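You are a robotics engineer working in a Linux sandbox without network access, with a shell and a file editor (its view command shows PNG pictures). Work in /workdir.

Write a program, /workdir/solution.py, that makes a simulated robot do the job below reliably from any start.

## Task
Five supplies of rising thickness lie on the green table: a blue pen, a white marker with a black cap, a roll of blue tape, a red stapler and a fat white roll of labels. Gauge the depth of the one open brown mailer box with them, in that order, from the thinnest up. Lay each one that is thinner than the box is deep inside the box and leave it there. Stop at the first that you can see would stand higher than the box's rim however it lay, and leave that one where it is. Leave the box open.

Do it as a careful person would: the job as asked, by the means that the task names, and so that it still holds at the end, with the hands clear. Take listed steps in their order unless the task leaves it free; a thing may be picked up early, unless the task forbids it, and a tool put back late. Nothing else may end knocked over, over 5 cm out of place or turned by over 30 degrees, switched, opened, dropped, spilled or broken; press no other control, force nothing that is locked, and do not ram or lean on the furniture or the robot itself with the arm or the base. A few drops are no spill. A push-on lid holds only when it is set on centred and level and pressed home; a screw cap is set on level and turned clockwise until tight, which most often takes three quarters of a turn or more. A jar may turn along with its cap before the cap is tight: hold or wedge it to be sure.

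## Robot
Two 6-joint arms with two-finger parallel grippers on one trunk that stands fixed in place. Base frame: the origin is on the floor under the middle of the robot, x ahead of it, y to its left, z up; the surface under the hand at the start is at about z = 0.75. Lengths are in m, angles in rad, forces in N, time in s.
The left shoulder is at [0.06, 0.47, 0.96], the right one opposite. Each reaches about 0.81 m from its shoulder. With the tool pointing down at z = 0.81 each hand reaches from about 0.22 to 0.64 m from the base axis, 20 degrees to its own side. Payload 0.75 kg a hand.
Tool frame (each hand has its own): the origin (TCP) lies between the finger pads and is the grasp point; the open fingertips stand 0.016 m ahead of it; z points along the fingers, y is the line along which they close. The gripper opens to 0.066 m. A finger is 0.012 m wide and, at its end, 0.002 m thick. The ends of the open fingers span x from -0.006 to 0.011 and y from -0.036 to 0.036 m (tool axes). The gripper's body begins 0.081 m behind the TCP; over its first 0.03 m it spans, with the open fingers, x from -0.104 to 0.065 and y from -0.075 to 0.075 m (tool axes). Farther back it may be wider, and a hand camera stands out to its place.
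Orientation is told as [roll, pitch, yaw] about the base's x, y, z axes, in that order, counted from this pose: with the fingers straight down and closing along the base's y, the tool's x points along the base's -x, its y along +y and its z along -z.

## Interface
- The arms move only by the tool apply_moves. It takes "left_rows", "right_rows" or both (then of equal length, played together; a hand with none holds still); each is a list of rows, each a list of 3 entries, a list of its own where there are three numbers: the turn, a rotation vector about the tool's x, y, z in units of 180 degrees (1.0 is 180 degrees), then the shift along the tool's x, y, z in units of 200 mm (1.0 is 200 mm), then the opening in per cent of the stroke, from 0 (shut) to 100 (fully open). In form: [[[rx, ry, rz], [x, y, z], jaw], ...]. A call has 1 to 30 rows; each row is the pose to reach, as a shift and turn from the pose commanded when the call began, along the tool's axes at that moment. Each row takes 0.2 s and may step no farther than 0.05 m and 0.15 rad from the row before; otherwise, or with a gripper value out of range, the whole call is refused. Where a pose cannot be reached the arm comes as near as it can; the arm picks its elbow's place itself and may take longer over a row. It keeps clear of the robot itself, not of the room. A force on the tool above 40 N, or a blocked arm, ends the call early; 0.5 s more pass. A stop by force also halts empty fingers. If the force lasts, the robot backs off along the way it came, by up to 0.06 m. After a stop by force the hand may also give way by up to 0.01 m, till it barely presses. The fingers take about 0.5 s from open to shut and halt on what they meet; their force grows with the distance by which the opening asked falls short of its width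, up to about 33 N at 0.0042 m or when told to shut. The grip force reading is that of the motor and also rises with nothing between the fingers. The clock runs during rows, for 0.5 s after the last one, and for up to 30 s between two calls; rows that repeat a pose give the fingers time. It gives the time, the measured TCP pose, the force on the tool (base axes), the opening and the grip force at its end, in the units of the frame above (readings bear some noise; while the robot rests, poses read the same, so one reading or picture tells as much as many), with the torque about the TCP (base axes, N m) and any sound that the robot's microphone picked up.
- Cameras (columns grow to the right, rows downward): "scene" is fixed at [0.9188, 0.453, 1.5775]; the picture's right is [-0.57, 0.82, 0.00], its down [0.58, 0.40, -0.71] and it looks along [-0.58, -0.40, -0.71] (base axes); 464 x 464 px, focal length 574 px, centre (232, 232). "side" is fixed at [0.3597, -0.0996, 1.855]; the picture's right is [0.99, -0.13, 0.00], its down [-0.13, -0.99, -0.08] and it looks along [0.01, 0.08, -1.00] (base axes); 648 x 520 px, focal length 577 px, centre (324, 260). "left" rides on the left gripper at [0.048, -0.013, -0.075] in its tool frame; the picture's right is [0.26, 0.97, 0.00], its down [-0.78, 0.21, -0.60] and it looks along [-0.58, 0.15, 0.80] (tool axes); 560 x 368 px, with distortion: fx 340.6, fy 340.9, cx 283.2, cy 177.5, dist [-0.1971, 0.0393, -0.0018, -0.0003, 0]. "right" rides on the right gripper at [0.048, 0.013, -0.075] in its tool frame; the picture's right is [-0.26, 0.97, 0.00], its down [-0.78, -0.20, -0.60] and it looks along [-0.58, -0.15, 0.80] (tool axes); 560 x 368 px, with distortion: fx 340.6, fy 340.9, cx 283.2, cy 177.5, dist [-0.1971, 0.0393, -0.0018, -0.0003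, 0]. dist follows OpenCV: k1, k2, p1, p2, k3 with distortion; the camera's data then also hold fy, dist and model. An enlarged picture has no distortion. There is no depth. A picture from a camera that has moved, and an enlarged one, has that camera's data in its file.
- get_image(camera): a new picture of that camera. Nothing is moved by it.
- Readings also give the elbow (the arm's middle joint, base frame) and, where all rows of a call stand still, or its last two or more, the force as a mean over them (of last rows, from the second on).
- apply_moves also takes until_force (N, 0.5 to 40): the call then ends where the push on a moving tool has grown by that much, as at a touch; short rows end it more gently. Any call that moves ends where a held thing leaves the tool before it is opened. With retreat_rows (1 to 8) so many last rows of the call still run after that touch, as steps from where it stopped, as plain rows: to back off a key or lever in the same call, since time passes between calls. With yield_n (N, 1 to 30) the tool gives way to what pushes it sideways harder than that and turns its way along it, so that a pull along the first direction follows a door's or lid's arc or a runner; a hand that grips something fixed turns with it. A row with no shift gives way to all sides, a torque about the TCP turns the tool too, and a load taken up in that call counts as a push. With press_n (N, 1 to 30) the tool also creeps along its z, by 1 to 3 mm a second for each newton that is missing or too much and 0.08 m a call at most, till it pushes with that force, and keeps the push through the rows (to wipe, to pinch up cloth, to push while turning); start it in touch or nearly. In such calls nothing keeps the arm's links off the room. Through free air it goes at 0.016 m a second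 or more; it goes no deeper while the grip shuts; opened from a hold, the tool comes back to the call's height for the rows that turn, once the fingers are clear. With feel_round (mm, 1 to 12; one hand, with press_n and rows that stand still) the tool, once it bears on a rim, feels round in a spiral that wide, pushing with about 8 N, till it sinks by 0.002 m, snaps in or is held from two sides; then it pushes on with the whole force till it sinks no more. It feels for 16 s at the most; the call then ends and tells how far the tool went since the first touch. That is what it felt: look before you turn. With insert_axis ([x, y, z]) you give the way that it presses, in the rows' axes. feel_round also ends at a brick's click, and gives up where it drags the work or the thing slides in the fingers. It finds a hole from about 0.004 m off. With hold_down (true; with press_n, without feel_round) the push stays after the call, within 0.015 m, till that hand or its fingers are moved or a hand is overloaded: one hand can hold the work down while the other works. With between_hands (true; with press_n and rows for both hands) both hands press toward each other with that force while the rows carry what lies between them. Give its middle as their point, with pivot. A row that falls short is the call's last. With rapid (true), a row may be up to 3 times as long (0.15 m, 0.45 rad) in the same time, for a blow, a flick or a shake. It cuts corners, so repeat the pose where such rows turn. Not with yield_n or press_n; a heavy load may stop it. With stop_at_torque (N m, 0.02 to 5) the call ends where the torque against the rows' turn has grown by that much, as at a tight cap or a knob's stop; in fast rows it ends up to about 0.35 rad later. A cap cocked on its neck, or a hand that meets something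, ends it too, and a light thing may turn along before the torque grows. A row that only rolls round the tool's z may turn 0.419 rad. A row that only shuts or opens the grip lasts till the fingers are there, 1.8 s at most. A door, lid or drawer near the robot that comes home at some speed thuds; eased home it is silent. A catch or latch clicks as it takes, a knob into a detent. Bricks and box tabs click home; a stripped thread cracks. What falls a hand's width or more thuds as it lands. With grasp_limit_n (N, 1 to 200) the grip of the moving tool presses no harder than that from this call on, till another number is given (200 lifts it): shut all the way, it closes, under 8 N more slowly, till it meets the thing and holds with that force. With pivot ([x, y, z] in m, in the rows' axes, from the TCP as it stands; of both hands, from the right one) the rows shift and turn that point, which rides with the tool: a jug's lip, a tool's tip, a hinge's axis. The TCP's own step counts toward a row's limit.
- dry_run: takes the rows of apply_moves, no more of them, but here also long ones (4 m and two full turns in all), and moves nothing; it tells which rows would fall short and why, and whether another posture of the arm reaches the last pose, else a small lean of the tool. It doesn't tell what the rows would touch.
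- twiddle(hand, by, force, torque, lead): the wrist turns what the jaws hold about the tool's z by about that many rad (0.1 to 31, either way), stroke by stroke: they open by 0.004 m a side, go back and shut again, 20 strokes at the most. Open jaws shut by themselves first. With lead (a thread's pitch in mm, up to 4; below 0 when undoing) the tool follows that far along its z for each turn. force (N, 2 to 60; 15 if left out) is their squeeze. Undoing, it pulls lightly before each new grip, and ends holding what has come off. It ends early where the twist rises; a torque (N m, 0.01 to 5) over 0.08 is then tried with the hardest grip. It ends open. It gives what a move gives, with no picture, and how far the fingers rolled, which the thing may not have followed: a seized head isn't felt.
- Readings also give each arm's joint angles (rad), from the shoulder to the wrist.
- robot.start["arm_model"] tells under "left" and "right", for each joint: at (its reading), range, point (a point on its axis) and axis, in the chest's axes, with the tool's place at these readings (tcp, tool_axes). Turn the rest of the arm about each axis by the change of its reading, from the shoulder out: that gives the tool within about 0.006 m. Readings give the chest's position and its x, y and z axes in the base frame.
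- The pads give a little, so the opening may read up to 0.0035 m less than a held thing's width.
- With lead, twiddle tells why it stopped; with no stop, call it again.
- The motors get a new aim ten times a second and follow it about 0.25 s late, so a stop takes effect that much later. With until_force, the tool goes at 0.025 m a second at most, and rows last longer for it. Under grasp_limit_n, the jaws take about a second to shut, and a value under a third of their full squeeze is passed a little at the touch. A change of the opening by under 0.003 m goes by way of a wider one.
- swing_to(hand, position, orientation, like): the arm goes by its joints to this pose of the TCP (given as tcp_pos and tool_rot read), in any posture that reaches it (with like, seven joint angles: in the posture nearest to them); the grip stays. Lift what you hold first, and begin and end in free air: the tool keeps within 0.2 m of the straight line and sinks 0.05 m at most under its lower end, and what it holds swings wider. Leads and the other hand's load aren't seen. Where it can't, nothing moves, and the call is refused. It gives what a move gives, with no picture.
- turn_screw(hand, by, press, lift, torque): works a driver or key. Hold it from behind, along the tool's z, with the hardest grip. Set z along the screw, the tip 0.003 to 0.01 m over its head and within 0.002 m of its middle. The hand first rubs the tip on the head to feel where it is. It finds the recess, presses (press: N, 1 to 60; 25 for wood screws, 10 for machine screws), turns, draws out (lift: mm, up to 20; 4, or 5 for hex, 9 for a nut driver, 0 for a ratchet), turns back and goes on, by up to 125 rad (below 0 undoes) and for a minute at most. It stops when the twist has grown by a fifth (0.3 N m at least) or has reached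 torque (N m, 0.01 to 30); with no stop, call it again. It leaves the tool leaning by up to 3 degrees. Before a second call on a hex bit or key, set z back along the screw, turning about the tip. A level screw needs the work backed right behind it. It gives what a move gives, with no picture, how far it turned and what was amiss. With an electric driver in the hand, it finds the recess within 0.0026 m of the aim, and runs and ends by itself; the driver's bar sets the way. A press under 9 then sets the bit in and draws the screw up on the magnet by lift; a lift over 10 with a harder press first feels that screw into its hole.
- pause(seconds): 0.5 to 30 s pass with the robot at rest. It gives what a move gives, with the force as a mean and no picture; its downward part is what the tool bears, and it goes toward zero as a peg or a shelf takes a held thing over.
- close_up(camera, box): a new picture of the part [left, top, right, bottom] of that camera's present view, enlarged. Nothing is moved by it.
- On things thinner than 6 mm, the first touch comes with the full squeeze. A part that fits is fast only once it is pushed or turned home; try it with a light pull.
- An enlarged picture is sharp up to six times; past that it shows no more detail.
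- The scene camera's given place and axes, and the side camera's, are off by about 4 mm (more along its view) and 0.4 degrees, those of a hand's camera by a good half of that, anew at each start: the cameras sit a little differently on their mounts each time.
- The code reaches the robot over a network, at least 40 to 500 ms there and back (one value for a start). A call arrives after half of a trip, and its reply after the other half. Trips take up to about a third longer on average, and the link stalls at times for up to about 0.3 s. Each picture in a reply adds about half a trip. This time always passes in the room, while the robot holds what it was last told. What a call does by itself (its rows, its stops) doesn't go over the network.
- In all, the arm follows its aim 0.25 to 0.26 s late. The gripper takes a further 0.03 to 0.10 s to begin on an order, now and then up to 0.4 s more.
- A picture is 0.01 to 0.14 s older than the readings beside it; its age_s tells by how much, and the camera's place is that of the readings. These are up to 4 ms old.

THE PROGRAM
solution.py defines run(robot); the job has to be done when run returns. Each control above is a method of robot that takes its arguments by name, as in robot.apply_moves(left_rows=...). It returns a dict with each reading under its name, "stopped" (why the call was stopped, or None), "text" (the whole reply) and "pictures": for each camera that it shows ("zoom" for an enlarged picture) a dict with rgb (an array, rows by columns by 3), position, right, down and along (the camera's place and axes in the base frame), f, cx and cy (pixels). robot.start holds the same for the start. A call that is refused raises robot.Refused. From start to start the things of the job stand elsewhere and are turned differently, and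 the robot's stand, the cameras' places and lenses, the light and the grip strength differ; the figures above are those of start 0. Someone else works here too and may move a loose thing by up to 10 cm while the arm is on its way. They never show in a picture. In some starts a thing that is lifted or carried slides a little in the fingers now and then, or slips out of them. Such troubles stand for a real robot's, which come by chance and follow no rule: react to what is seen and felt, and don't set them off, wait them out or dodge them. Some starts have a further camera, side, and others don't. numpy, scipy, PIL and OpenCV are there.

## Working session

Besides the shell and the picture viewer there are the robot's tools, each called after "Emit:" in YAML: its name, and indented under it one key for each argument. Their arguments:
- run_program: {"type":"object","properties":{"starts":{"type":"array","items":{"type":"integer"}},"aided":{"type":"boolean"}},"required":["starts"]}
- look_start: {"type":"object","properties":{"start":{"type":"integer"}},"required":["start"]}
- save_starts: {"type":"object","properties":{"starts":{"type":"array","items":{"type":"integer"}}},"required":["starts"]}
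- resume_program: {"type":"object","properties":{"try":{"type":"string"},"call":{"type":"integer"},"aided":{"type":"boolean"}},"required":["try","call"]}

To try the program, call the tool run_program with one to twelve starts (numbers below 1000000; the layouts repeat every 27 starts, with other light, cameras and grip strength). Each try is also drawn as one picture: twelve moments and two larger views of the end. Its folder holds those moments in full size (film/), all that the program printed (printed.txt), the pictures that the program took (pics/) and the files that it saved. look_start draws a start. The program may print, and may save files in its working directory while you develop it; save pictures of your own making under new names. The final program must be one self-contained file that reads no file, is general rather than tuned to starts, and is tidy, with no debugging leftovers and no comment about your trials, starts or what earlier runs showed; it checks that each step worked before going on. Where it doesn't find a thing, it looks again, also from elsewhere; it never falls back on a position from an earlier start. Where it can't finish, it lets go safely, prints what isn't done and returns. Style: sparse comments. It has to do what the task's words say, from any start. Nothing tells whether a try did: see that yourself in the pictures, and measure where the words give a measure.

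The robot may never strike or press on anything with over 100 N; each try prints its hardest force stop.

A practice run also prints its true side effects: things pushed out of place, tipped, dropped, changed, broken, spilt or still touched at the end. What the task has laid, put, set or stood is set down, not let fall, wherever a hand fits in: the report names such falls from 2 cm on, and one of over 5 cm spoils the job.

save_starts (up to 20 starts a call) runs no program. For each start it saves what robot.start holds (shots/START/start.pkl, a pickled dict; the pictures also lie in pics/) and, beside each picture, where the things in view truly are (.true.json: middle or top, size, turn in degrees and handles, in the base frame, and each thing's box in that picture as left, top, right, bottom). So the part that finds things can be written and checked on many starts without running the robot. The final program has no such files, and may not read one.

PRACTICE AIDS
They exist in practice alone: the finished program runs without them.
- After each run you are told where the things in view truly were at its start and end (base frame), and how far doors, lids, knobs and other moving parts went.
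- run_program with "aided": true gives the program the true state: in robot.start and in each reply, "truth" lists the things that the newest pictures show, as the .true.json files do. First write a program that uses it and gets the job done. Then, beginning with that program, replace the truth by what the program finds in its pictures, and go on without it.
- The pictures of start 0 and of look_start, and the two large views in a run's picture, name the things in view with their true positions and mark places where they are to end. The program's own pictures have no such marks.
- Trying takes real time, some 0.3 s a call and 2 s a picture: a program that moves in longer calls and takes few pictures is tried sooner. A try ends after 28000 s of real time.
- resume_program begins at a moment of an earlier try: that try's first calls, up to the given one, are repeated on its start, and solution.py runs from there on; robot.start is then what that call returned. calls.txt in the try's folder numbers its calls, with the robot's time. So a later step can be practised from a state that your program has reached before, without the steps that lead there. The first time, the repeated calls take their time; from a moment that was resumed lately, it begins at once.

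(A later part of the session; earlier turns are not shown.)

```bash
cd /workdir && ls && wc -l src/* && cat mk.sh show.sh && cat src/f_job.py
```

```text
a_things.py
an1.py
an2.py
cal1.pkl
cal1.py
cal2.py
dev.py
feas.py
feas2.py
lib.py
m1.py
m2.py
m3.py
m4.py
mk.sh
mont.py
ov.py
ov2.py
ov3.py
ov4.py
ov5.py
pics
runs
shots
show.sh
solution.py
src
src_old
start0
t_box.py
t_fol.py
t_hard.py
t_job.py
t_plan.py
t_route.py
t_things.py
tab.py
tab2.py
v
v_box.py
v_false.py
v_fol.py
v_things.py
  135 src/a_kin.py
  317 src/b_world.py
  240 src/c_plan.py
  421 src/d_see.py
  163 src/e_arm.py
  239 src/f_job.py
   47 src/x_debug.py
   52 src/x_exp3.py
   73 src/x_job.py
   17 src/x_truth.py
 1704 total
cat src/a_kin.py src/b_world.py src/c_plan.py src/d_see.py src/e_arm.py src/f_job.py > all.tmp
if [ "$1" = final ]; then grep -v -E '^\s*DEBUG\(' all.tmp > solution.py; else cat all.tmp src/x_debug.py > solution.py; fi
rm all.tmp; python -c "import solution"
grep -v -E "^(left_|right_|chest|t:|stops|.*joints allow)" $1/printed.txt | cut -c1-190


# ---------------------------------------------------------------- the job

ATTEMPTS = 10
GRIPPED = {"pen": (0.006, 0.014), "marker": (0.012, 0.021), "tape": (0.012, 0.024), "stapler": (0.027, 0.043)}
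SEARCH = World.CELLS[20:120:6, 40:281:6]


def state_of(pose):
    p, R = pose
    return np.array([p[0], p[1], math.atan2(R[1, 0], R[0, 0]), p[2]])


class Job:
    def __init__(self, robot):
        self.robot, self.rng, self.world = robot, np.random.default_rng(0), World()
        self.arms = {hand: Arm(robot, self.world, hand, self.rng) for hand in SIDE}
        self.planner = Planner(self.world, self.rng)
        self.gains = {camera: white_balance(p["rgb"]) for camera, p in robot.start["pictures"].items()}
        self.fixed = [camera for camera in TRUST if camera in self.gains]
        self.depth = self.box_score = None
        self.laid, self.misses = [], []
        self.carry = self.site = None

    def view(self, camera, reply=None):
        reply = reply or self.robot.get_image(camera=camera)
        return View(camera, reply["pictures"][camera], self.world.reading, self.gains[camera])

    def find_box(self, views, keep=False):
        """Tells whether the box has moved; with keep, an estimate that still fits stays as it is."""
        old = self.world.box
        fit = locate_box(views, self.rng, old)
        if old and fit[2] < 0.7 * self.box_score:
            fit = max(fit, locate_box(views, self.rng), key=lambda found: found[2])
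        box, depth, score = fit
        moved = not old or norm(np.vstack(box.parts()) - np.vstack(old.parts())).max() > 0.025
        DEBUG("box", np.round(box.state[:2], 3), np.degrees(box.state[2:]).round(1), round(depth, 4), round(score, 2), moved, CHECK("box", box.state))
        if keep and (not moved or score < 0.6 * self.box_score):
            return False
        self.world.box, self.depth = box, self.depth or depth
        if not keep:
            self.box_score = score
        return moved

    def belief(self, name, x):
        """What earlier looks say for or against the thing lying there."""
        value = -0.25 * sum(norm(x[:2] - at) < 0.025 for missed, at in self.misses if missed == name)
        if name in self.world.things:
            value += 0.2 * math.exp(-(norm(x[:2] - self.world.things[name][0][:2]) / 0.04) ** 2)
        return value

    def spot(self, views, names):
        """Looks for these things, the unmistakable ones first; returns those that were seen."""
        seen = set()
        for name in ("tape", "stapler", "labels", "marker", "pen"):
            if name in names:
                x, evidence = identify(name, views, self.rng, self.world.box, lambda x: self.belief(name, x))
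                DEBUG("  spot", name, x if x is None else np.round(x, 3), round(evidence, 2), CHECK(name, x))
                if evidence > 0.45:
                    self.world.things[name] = flat_pose(*x[:3], FLOOR if self.world.box.inset(x[:3]) > 0 else TABLE)
                    seen.add(name)
            if name in seen or name not in names:
                for view in views:
                    view.cover(outline(name, state_of(self.world.things[name])))
        return seen

    def survey(self, wanted):
        """Finds the box and the things; the hand cameras search for those that stay hidden."""
        for arm in self.arms.values():
            arm.park()
        views = [self.view(camera) for camera in self.fixed]
        self.find_box(views)
        unseen = 1 - np.max([view.sees(SEARCH + 0.01 * UP, self.world.box) for view in views], 0)
        seen = self.spot(views, ORDER)
        missing = {name for name in ORDER if name not in seen and (name in wanted or name not in self.world.things)}
        map_table(self.world, views)
        interest = (0.3 + unseen) * (self.world.lookup(self.world.clutter, SEARCH) > 0) * ramp(SEARCH[..., 0], 1, 0.3)
        for name in missing & set(self.world.things):
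            interest += 20 * np.exp(-(norm(SEARCH - self.world.things[name][0]) / 0.05) ** 2)
        for _ in range(12):
            if not missing:
                return
            target = SEARCH.reshape(-1, 3)[ndimage.gaussian_filter(interest, 2, mode="constant").argmax()]
            hand, p, R = self.planner.lookout(target)
            DEBUG("  search", missing, target, hand)
            self.arms[OTHER[hand]].park()
            self.arms[hand].go(p, R)
            view = self.view(hand)
            near = norm(SEARCH - target)
            interest *= 1 - np.maximum(view.sees(SEARCH, self.world.box) * (near < 0.2), near < 0.08) * 0.9
            missing -= self.spot([view], missing)
        if missing:
            raise Trouble("not found: " + ", ".join(sorted(missing)))

    def follow(self, name, arm, reach):
        """Corrects the thing's pose by the hand camera; tells whether it is there."""
        expected = state_of(self.world.things[name])
        x, score, share = track(name, self.view(arm.hand), expected, reach, self.rng, self.world.box)
        DEBUG("  follow", name, np.round((x - expected) * (1000, 1000, 57.3, 1000), 1), round(score, 2), round(share, 2), CHECK(name, x))
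        if score < max(0.3 * share, 0.08):
            return False
        self.world.things[name] = flat_pose(*x[:3], expected[3])
        return True

    def in_box(self, name):
        balls = thing_spheres(name)
        return self.world.box.inset(placed(balls, self.world.things[name])).min() > -0.005

    def pick(self, name):
        carry, world = self.carry, self.world
        arm, depth = self.arms[hand_of(carry)], SIZE[name][2] - tip_height(name, carry)
        self.arms[OTHER[arm.hand]].park()
        arm.jaw = OPEN[name]
        planned, R = pick_pose(name, carry, world.things[name])
        arm.go(arm.above(planned, R, depth + 0.025), R)
        if not self.follow(name, arm, 0.035):
            self.misses.append((name, world.things[name][0][:2]))
            raise Trouble(f"the {name} is not where it was seen")
        p, R = pick_pose(name, carry, world.things[name])
        if norm(p - planned) > 0.03:
            raise Trouble(f"the {name} has moved")
        arm.line(arm.above(p, R, depth + 0.02), R)
        short = arm.lower(p, R, 0.009 if name == "pen" else 0.002)
        there = self.follow(name, arm, 0.02)
        offset = local(pick_pose(name, carry, world.things[name])[0], arm.pose)
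        DEBUG("  offset", np.round(offset * 1000, 1), "short", round(short * 1000, 1))
        if not there or abs(offset[0]) > 0.02 or abs(offset[1]) > 0.016:
            raise Trouble(f"the {name} is not between the fingers")
        if short < 0.012:
            arm.grip(0)
        DEBUG("  width", arm.width)
        low, high = GRIPPED[name]
        if not low < arm.width < high:
            self.planner.failures.append((p, R))
            raise Trouble(f"the fingers did not get the {name}")
        carry[RELAY] = 0
        arm.load = name, invert(grip_pose(name, carry))
        arm.rise(0.035)

    def check_hold(self, name, arm):
        if arm.width < GRIPPED[name][0] - 0.002:
            arm.load = None
            raise Trouble(f"the {name} slipped out of the fingers")

    def lay(self, name, arm, insist=False):
        self.check_hold(name, arm)
        (p, R), _, rest, fall = laying(name, self.carry, self.site)
        DEBUG("  lay at", np.round(state_of(rest), 3), "fall", round(float(fall), 3))
        arm.go(arm.above(p, R, 0.035), R)
        self.check_hold(name, arm)
        if not insist and self.find_box([self.view(camera) for camera in self.fixed], keep=True):
            raise Trouble("the box has moved")
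        short = arm.lower(p, R, 0.004 if self.carry[LIFT] < 0.003 else 0)
        self.check_hold(name, arm)
        if short > 0.015 and not insist:
            self.planner.failures.append((p, R))
            raise Trouble(f"the {name} met something before it was down")
        DEBUG("  before release", arm.width, self.robot.get_image(camera=arm.hand) and CHECK(name, state_of(rest)))
        arm.load, self.world.things[name] = None, rest
        arm.grip(WIDTH[name] + LET_GO)
        arm.rise(SIZE[name][2] - tip_height(name, self.carry) + 0.012)
        return self.follow(name, arm, 0.035) and self.in_box(name)

    def holder(self):
        return next((arm for arm in self.arms.values() if arm.load), None)

    def recover(self):
        """Opens empty fingers and lifts a low hand clear."""
        for arm in self.arms.values():
            with suppress(Trouble):
                if arm.load:
                    self.check_hold(arm.load[0], arm)
            with suppress(Trouble):
                if not arm.load and arm.jaw == 0:
                    arm.grip(min(arm.width + 0.03, STROKE))
                if arm.pose[0][2] < RIM:
                    arm.rise(min(RIM + 0.015 - arm.pose[0][2], 0.06))

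    def stow(self, names):
        """Brings the first of these things into the box; tells whether it is seen lying there."""
        name, setbacks = names[0], 0
        for _ in range(ATTEMPTS):
            try:
                arm = self.holder()
                if arm:
                    setbacks += 1
                    self.carry, self.site = (self.planner.into_box(name, names, self.carry) if setbacks % 3
                                             else self.planner.onto_table(name, held=self.carry))
                else:
                    self.survey([name])
                    if self.in_box(name):
                        return True
                    carry, self.site = self.planner.plan(names)
                    self.carry = carry.copy()
                    self.pick(name)
                if self.lay(name, self.holder()):
                    return True
            except Trouble as trouble:
                print(f"Trying again: {trouble}.")
                self.recover()
        return False

    def work(self):
        """Returns what is not done."""
        self.find_box([self.view(camera, self.robot.start) for camera in self.gains])
        fitting = list(takewhile(lambda name: min(SIZE[name]) < self.depth and name in SPAN, ORDER))
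        print(f"The box is {self.depth * 1000:.0f} mm deep: it takes the {', '.join(fitting)}.")
        for k in range(len(fitting)):
            DEBUG("=====", fitting[k])
            if not self.stow(fitting[k:]):
                return fitting[k:]
        self.survey([])
        return [name for name in fitting if not self.in_box(name)]

    def finish(self):
        """Sets down what is still held and takes the hands away."""
        for _ in range(4):
            try:
                arm = self.holder()
                if arm:
                    self.carry, self.site = self.planner.onto_table(arm.load[0], held=self.carry)
                    self.lay(arm.load[0], arm, insist=True)
                for arm in self.arms.values():
                    arm.park()
                return
            except Trouble:
                self.recover()


def run(robot):
    job = Job(robot)
    try:
        left_out = job.work()
        print("Not done: not in the box: " + ", ".join(left_out) if left_out else "Done.")
    except Trouble as trouble:
        print(f"Not done: {trouble}.")
    finally:
        job.finish()
```

```bash
cd /workdir && cat src/a_kin.py src/b_world.py
```

```text
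import math
from contextlib import suppress
from itertools import takewhile

import cv2
import numpy as np
from scipy import ndimage
from scipy.spatial.transform import Rotation

TABLE = 0.75
UP = np.array([0.0, 0.0, 1.0])
DOWN = np.diag([-1.0, 1.0, -1.0])


def turn(axis, angle):
    angle = np.asarray(angle, float)
    i, j = (axis + 1) % 3, (axis + 2) % 3
    R = np.zeros(angle.shape + (3, 3))
    R[..., axis, axis] = 1
    R[..., i, i] = R[..., j, j] = np.cos(angle)
    R[..., j, i] = np.sin(angle)
    R[..., i, j] = -R[..., j, i]
    return R


def rotvec(R):
    return Rotation.from_matrix(R).as_rotvec()


def rotmat(v):
    return Rotation.from_rotvec(v).as_matrix()


def wrap(angle, period=2 * math.pi):
    return (angle + period / 2) % period - period / 2


def norm(v):
    return np.linalg.norm(v, axis=-1)


def apply(R, v):
    return np.einsum("...ij,...j->...i", R, v)


# ---------------------------------------------------------------- arms

SIDE = {"left": 1, "right": -1}
OTHER = {"left": "right", "right": "left"}
UPPER, FORE, HAND, CRANK = 0.3058, 0.3, 0.1998, 0.196
TIP, STROKE, PINCH = 0.016, 0.066, np.array([0.002, 0, 0.008])
FLANGE = np.array([[0.0, 0, 1], [0, 1, 0], [-1, 0, 0]])
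Q_LOW = np.array([-2.2, -1.2, 0.38, -2.2, 0.3, -2.9])
Q_HIGH = np.array([2.2, 1.205, 2.75, 2.2, 2.05, 2.9])


def shoulder(hand):
    return np.array([0.06, 0.47 * SIDE[hand], 0.96])


def links(hand, q):
    """Origin and axes of the upper arm, forearm, wrist link and tool at joint angles q."""
    a, s, e, r, w, t = np.moveaxis(np.asarray(q, float), -1, 0)
    heading = turn(2, a)
    upper = heading @ turn(1, s + CRANK - math.pi / 2)
    elbow = shoulder(hand) + UPPER * upper[..., 0]
    fore = heading @ turn(1, s + e - math.pi / 2) @ turn(0, r)
    wrist = elbow + FORE * fore[..., 0]
    link = fore @ turn(1, w)
    return (elbow, upper), (wrist, fore), (wrist, link), (wrist + HAND * link[..., 0], link @ turn(0, t) @ FLANGE)


def forward(hand, q):
    return links(hand, q)[3]


def inverse(hand, p, R):
    """Elbow-up joint angles for a tool pose, and whether they are usable."""
    d = p - HAND * R[..., 2] - shoulder(hand)
    a = np.arctan2(d[..., 1], d[..., 0])
    length = norm(d)
    bend = np.arccos(np.clip((length ** 2 - UPPER ** 2 - FORE ** 2) / (2 * UPPER * FORE), -1, 1))
    s = (np.arctan2(norm(d[..., :2]), d[..., 2]) - CRANK
         - np.arctan2(FORE * np.sin(bend), UPPER + FORE * np.cos(bend)))
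    e = bend + CRANK
    M = np.swapaxes(turn(2, a) @ turn(1, s + e - math.pi / 2), -1, -2) @ R @ FLANGE.T
    q = np.stack([a, s, e, np.arctan2(M[..., 1, 0], -M[..., 2, 0]),
                  np.arccos(np.clip(M[..., 0, 0], -1, 1)),
                  np.arctan2(M[..., 0, 1], M[..., 0, 2])], -1)
    return q, np.all((q > Q_LOW) & (q < Q_HIGH), -1)


def tool_spheres(hand, gap):
    """Rows of x, y, z, radius in the tool frame; the fingers come first."""
    balls = []
    for s in (-1, 1):
        for x0, x1, z, r in ((-0.003, 0.008, 0.013, 0.003), (-0.006, 0.01, 0.001, 0.006),
                             (-0.01, 0.013, -0.015, 0.0095), (-0.014, 0.016, -0.036, 0.015),
                             (-0.006, 0.006, -0.06, 0.016)):
            balls += [(x, s * (gap / 2 + min(r, 0.015)), z, r) for x in (x0, x1)]
    for s in (-1, 1):
        for x, y in ((0.008, 0.064), (0.014, 0.04), (0.019, 0.014)):
            balls += [(k * x, s * y, -0.086, 0.016) for k in (-1, 1)]
        balls += [(-0.106, s * 0.008, -0.116, 0.021), (-0.086, s * 0.008, -0.129, 0.021)]
    balls += [(0.055, -0.015 * SIDE[hand], -0.084, 0.013), (-0.05, 0, -0.128, 0.017), (0, 0, -0.114, 0.031)]
    return np.array(balls)


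FINGERS = 20
LINK_SPHERES = (
    np.array([(0, 0, 0, 0.055), (-0.05, 0, 0, 0.05), (-0.11, 0, 0, 0.04), (-0.17, 0, 0, 0.04)]),
    np.array([(0, 0.015, 0, 0.021), (0, -0.015, 0, 0.021), (-0.005, 0, 0, 0.028), (-0.03, 0, 0, 0.028),
              (-0.058, 0, 0, 0.028), (-0.085, 0, 0, 0.028), (-0.064, -0.023, 0, 0.027),
              (-0.085, -0.023, 0, 0.027), (-0.115, 0, 0, 0.026), (-0.14, 0, 0, 0.026), (-0.165, 0, 0, 0.026),
              (-0.19, 0, 0, 0.026), (-0.215, 0, 0, 0.028), (-0.245, 0, 0, 0.04), (-0.27, 0, 0, 0.048)]),
    np.array([(0.025, 0.013, 0, 0.02), (0.025, -0.013, 0, 0.02), (0.052, 0.011, 0.002, 0.023),
              (0.052, -0.011, 0.002, 0.023), (0.048, 0, 0.02, 0.023)]))


def arm_spheres(hand, q, tool):
    frames = links(hand, q)[::-1]
    parts = (tool,) + LINK_SPHERES[::-1]
    centres = [p[:, None] + balls[:, :3] @ np.swapaxes(R, 1, 2) for (p, R), balls in zip(frames, parts)]
    return np.concatenate(centres, 1), np.concatenate([balls[:, 3] for balls in parts])


def joints_of(reading, hand):
    a, s, _, e, r, w, t = reading[hand + "_joint angles"]
    k = -SIDE[hand]
    return np.array([k * a, s, e, k * r, w, k * t])


def pose_of(reading, hand):
    R = Rotation.from_euler("xyz", reading[hand + "_tool_rot"]).as_matrix() @ DOWN
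    return np.array(reading[hand + "_tcp_pos"]), R


# ---------------------------------------------------------------- things

FLOOR, RIM = TABLE + 0.003, TABLE + 0.084
INNER = np.array([0.162, 0.1405])
HINGE = np.array([0.0, 0.151, TABLE + 0.082])
OPEN_LID, LID_MARGIN = math.radians(112), 0.014
ORDER = ("pen", "marker", "tape", "stapler", "labels")
SIZE = {"pen": (0.142, 0.011, 0.01), "marker": (0.135, 0.019, 0.018), "tape": (0.112, 0.112, 0.025),
        "stapler": (0.15, 0.038, 0.058), "labels": (0.09, 0.09, 0.106)}
BORE = {"tape": 0.038, "labels": 0.0}


def slab(P, low, high):
    gaps = [np.maximum(low[i] - P[..., i], P[..., i] - high[i]) for i in range(len(low))]
    outside = np.sqrt(sum(np.maximum(g, 0) ** 2 for g in gaps))
    return outside + np.minimum(np.maximum.reduce(gaps), 0)


def thing_distance(name, P):
    """Signed distance of points in the thing's frame, whose origin is under its middle."""
    length, width, height = SIZE[name]
    if name in BORE:
        flat = np.stack([np.hypot(P[..., 0], P[..., 1]), P[..., 2]], -1)
        return slab(flat, (BORE[name] or -1, 0), (length / 2, height))
    return slab(P, (-length / 2, -width / 2, 0), (length / 2, width / 2, height))


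def thing_spheres(name):
    length, width, height = SIZE[name]
    if name in BORE:
        r = height / 2
        return np.array([((length / 2 - r) * math.cos(a), (length / 2 - r) * math.sin(a), r, r)
                         for a in np.arange(14) * math.pi / 7])
    r = min(width, height) / 2
    return np.array([(x, 0, z, r) for z in sorted({r, height - r})
                     for x in np.linspace(r - length / 2, length / 2 - r, 7)])


def local(P, pose):
    return (P - pose[0]) @ pose[1]


def flat_pose(x, y, yaw, z=TABLE):
    return np.array([x, y, z]), turn(2, yaw)


def compose(a, b):
    return a[0] + apply(a[1], b[0]), a[1] @ b[1]


def invert(pose):
    R = np.swapaxes(pose[1], -1, -2)
    return -apply(R, pose[0]), R


def placed(balls, pose):
    return pose[0][..., None, :] + balls[:, :3] @ np.swapaxes(pose[1], -1, -2)


def lid_axes(angle):
    """Columns: along the hinge, up the lid, and out of its inner face."""
    return turn(0, math.pi - angle)


class Box:
    """The open mailer: x runs along the hinge and y toward it."""
    STEP, CORNER, SHAPE = 0.005, np.array([0, -0.27, TABLE - 0.02]), (62, 142, 116)
    fields = {}

    def __init__(self, x, y, yaw, lid):
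        self.state = np.array([x, y, yaw, lid])
        self.pose = flat_pose(x, y, yaw, 0.0)

    @staticmethod
    def body_distance(Q):
        return np.minimum.reduce([slab(Q, (0.162, -0.152, 0), (0.176, 0.151, RIM)),
                                  slab(Q, (-1, -0.146, 0), (0.176, -0.1405, RIM)),
                                  slab(Q, (-1, 0.1405, 0), (0.176, 0.151, RIM))])

    @staticmethod
    def lid_distance(Q, angle):
        L = (Q - HINGE) @ lid_axes(angle)
        return np.minimum.reduce([slab(L, (-1, 0, -0.003), (0.17, 0.302, 0.002)),
                                  slab(L, (-1, 0.302, -0.003), (0.18, 0.38, 0.002)),
                                  slab(L, (0.165, 0, 0), (0.17, 0.295, 0.068)),
                                  slab(L, (0.176, 0.302, 0), (0.18, 0.365, 0.07))])

    @classmethod
    def field(cls, degrees):
        """Distance to the box; the lid falls flat if it is nudged, so it counts as thicker than it is."""
        if degrees not in cls.fields:
            Q = np.stack(np.indices(cls.SHAPE, np.float32), -1) * cls.STEP + cls.CORNER
            lid = cls.lid_distance(Q, math.radians(degrees)) - LID_MARGIN
            cls.fields[degrees] = np.minimum(cls.body_distance(Q), lid).astype(np.float32)
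        return cls.fields[degrees]

    def distance(self, P):
        Q = local(P, self.pose)
        Q[..., 0] = abs(Q[..., 0])
        index = np.moveaxis((Q - self.CORNER) / self.STEP, -1, 0)
        return ndimage.map_coordinates(self.field(round(math.degrees(self.state[3]))), index,
                                       order=1, mode="nearest")

    def hides(self, P, eye):
        """Whether the box stands between the points and an eye."""
        Q, way = local(P, self.pose), (eye - P) @ self.pose[1]
        steps = np.arange(0.003, 0.55, 0.0035)[:, None]
        Q = np.float32(Q[..., None, :] + np.minimum(steps / norm(way)[..., None, None], 1) * way[..., None, :])
        Q[..., 0] = abs(Q[..., 0])
        return np.minimum(self.body_distance(Q), self.lid_distance(Q, self.state[3])).min(-1) < -0.0004

    def parts(self):
        """Corners of the body and of the lid with its flaps."""
        body = np.array([(x, y, z) for x in (-0.18, 0.18) for y in (-0.155, 0.155) for z in (TABLE, RIM)])
        lid = np.array([(x, y, z) for x in (-0.185, 0.185) for y in (0, 0.385) for z in (-0.005, 0.07)])
        return placed(body, self.pose), placed(lid @ lid_axes(self.state[3]).T + HINGE, self.pose)

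    def inset(self, P):
        """How far points are inside the walls, seen from above."""
        return np.min(INNER - abs(local(P, self.pose)[..., :2]), -1)


class World:
    """What the arms must keep clear of."""
    CELL, CORNER, SHAPE = 0.005, np.array([0.1, -0.8]), (180, 320)
    CELLS = np.dstack([np.stack(np.indices(SHAPE), -1) * CELL + CORNER, np.full(SHAPE, TABLE)])
    CLUTTER_HEIGHT = 0.085

    def __init__(self):
        self.box = self.reading = None
        self.things = {}
        self.clutter = self.bare = np.full(self.SHAPE, -1.0)
        self.arms = {}

    def lookup(self, grid, P):
        index = np.moveaxis((P[..., :2] - self.CORNER) / self.CELL, -1, 0)
        return ndimage.map_coordinates(grid, index, order=1, mode="nearest")

    def fixed_distance(self, P):
        return np.minimum(self.box.distance(P), slab(P, (-0.3, -0.6, 0), (0.18, 0.6, TABLE + 0.083)) + 0.006)

    def other_arm_distance(self, hand, P):
        balls = self.arms[OTHER[hand]]
        gaps = (P * P).sum(-1)[..., None] - 2 * P @ balls[:, :3].T + (balls[:, :3] ** 2).sum(1)
        return (np.sqrt(abs(gaps)) - balls[:, 3]).min(-1)

    def loose_distance(self, P, skip=()):
        d = np.full(P.shape[:-1], 0.2)
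        for name, pose in self.things.items():
            if name not in skip:
                d = np.minimum(d, thing_distance(name, local(P, pose)))
        beside, height = self.lookup(self.clutter, P), P[..., 2] - TABLE
        mound = np.maximum.reduce([beside, 0.7 * (beside + height - 0.035), height - self.CLUTTER_HEIGHT])
        return np.minimum(d, mound)

    def set_arm(self, hand, q):
        (elbow, _), (wrist, _), _, (p, R) = links(hand, q)
        balls = [(*(p + R @ c), r) for c, r in (((0, 0, -0.03), 0.06), ((0, 0, -0.1), 0.085),
                                                ((-0.09, 0, -0.12), 0.045))]
        balls += [(*c, 0.055) for c in np.linspace(wrist, elbow, 4)]
        balls += [(*shoulder(hand), 0.1), (*(shoulder(hand) + elbow) / 2, 0.07)]
        self.arms[hand] = np.array(balls)


# ---------------------------------------------------------------- paths

LEVER = np.array([0.5, 0.5, 0.35, 0.2, 0.22, 0.12])
BRACKET = np.array([[-0.106, 0, -0.116], [-0.086, 0, -0.129]])


def self_clearance(hand, q):
    """Gap between the gripper's bracket and the forearm, and between the hand and its own base."""
    _, (wrist, fore), _, (p, R) = links(hand, q)
    P = (p[:, None] + BRACKET @ np.swapaxes(R, 1, 2) - wrist[:, None]) @ fore
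    bracket = slab(P, (-0.3, -0.045, -0.022), (0, 0.022, 0.022)).min(1) - 0.01
    body = p - 0.1 * R[..., 2]
    return np.minimum(bracket, norm((body - shoulder(hand))[:, :2]) - 0.17)


class Space:
    """Clearance of one arm, with what it carries, as a function of its joint angles."""

    def __init__(self, world, hand, gap=STROKE, load=None):
        self.world, self.hand = world, hand
        self.tool = tool_spheres(hand, gap)
        self.skip, self.up, self.dangle = (), None, 0
        if load:
            name, held = load
            balls = thing_spheres(name)
            self.tool = np.vstack([self.tool, np.c_[placed(balls, held), balls[:, 3]]])
            self.skip, self.up = (name,), held[1][:, 2]
            self.dangle = 0.05 if name in BORE else norm(placed(balls, held) - PINCH).max() + balls[0, 3]

    def swing_gaps(self, q):
        """Gaps to what the load would meet if it swung down in the fingers."""
        if not self.dangle:
            return np.ones((len(q), 1))
        p, R = forward(self.hand, q)
        level = np.cross(R[..., 1], UP)[:, None] * np.array([0, 0, -0.7, 0.7])[:, None]
        C = (p + R @ PINCH)[:, None] + self.dangle * (level - np.outer([0.5, 1, 0.7, 0.7], UP))
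        C[..., 2] = np.maximum(C[..., 2], FLOOR)
        return np.minimum(self.world.fixed_distance(C), self.world.loose_distance(C, self.skip) + 0.02)

    def gaps(self, q):
        """Gaps to the fixed obstacles, to the table and what lies on it, to the arm itself, and for a swing."""
        C, r = arm_spheres(self.hand, q, self.tool)
        n = len(self.tool)
        fixed = np.minimum(self.world.fixed_distance(C), self.world.other_arm_distance(self.hand, C))
        loose = np.minimum(self.world.loose_distance(C[:, :n], self.skip), C[:, :n, 2] - FLOOR)
        return (fixed - r, loose + 0.008 - r[:n], self_clearance(self.hand, q)[:, None] + 0.015,
                self.swing_gaps(q) + 0.012)

    def clearances(self, q):
        return np.stack([gaps.min(1) for gaps in self.gaps(q)], 1)

    def strain(self, q):
        *gaps, swing = self.gaps(q)
        gaps = np.hstack(gaps + [0.02 + 0.5 * swing])
        cost = (np.maximum(0.05 - gaps, 0) ** 3).sum(1) * 600 + np.maximum(0.03 - gaps.min(1), 0) ** 2 * 600
        R = forward(self.hand, q)[1]
        up = -R[:, 2, 2] if self.up is None else R[:, 2] @ self.up
        return cost + (1 - up) ** 2 * (0.02 if self.up is None else 0.15)


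def resample(path, step=None, count=None):
    along = np.r_[0, np.cumsum(norm(np.diff(path, axis=0) * LEVER) + 1e-9)]
    at = np.linspace(0, along[-1], count or int(along[-1] / step) + 2)
    return np.stack([np.interp(at, along, path[:, j]) for j in range(6)], 1)


def connect(slack, start, goal, rng, tries=900):
    """Two random trees grown toward each other; None if they do not meet."""
    def grow(tree, target, reach):
        nodes, parents = tree
        i = int(np.argmin(norm((np.array(nodes) - target) * LEVER)))
        line = resample(np.array([nodes[i], target]), 0.012)[1:]
        part = line[:reach]
        blocked = np.flatnonzero(slack(part) < 0)
        n = blocked[0] if len(blocked) else len(part)
        for k in sorted({*range(3, n, 4), n - 1} - {-1}):
            nodes.append(line[k])
            parents.append(i)
            i = len(nodes) - 1
        return n > 0, n == len(line)

    def branch(tree):
        i, out = len(tree[0]) - 1, []
        while i >= 0:
            out.append(tree[0][i])
            i = tree[1][i]
        return out

    trees = ([start], [-1]), ([goal], [-1])
    if grow(trees[0], goal, 999)[1]:
        return np.array([start, goal])
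    for k in range(tries):
        a, b = trees[k % 2], trees[1 - k % 2]
        seed = a[0][rng.integers(len(a[0]))]
        target = np.clip(seed + rng.normal(size=6) * rng.choice([0.02, 0.06, 0.15]) / LEVER, Q_LOW, Q_HIGH)
        if grow(a, target, 16)[0] and grow(b, a[0][-1], 999)[1]:
            return np.array(branch(trees[0])[::-1] + branch(trees[1]))
    return None


def ease(space, path, slack):
    """Shorten a path and push it away from obstacles."""
    def merit(q):
        return space.strain(q).mean() + 0.02 * len(q) * ((np.diff(q, axis=0) * LEVER) ** 2).sum()

    path = resample(path, 0.012)
    for rounds in range(3):
        q = resample(path, count=int(np.clip(len(resample(path, 0.018)), 6, 60)))
        n = len(q) - 2
        smooth = np.linalg.inv(2.2 * np.eye(n) - np.eye(n, k=1) - np.eye(n, k=-1))
        value, step = merit(q), 0.02
        for _ in range(22):
            probes = q[1:-1] + np.r_[np.zeros((1, 6)), np.diag(0.001 / LEVER)][:, None]
            costs = space.strain(probes.reshape(-1, 6)).reshape(7, n)
            slope = (costs[1:] - costs[0]).T / 0.001 / len(q) - 0.04 * len(q) * np.diff(q, 2, axis=0) * LEVER
            way = smooth @ slope
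            way /= norm(way).max() + 1e-12
            while step > 3e-4:
                trial = q.copy()
                trial[1:-1] = np.clip(q[1:-1] - step * way / LEVER, Q_LOW, Q_HIGH)
                new = merit(trial)
                if new < value and slack(resample(trial, 0.01)).min() > -0.002:
                    q, value, step, path = trial, new, min(step * 1.6, 0.05), trial
                    break
                step /= 2
            else:
                break
    return path, value


def route(space, start, goal, rng):
    """A joint path that keeps the widest berth it can; only near its ends may it be as tight as they are."""
    ends = np.array([start, goal])
    at_ends = space.clearances(ends) - 0.003

    def slack(q):
        away = norm((q[:, None] - ends) * LEVER)[..., None]
        return (space.clearances(q) - np.minimum((at_ends + 0.2 * away).min(1), berth)).min(1)

    for near, swing in ((0.022, 0.022), (0.012, 0.015), (0.012, -1), (0.004, -1), (-0.004, -1)):
        berth, found = np.array([near, near, near, swing]), []
        for _ in range(3):
            path = connect(slack, start, goal, rng)
            if path is None:
                break
            found.append(ease(space, path, slack))
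            if len(path) == 2:
                break
        if found:
            return min(found, key=lambda f: f[1])[0]
    return None
```

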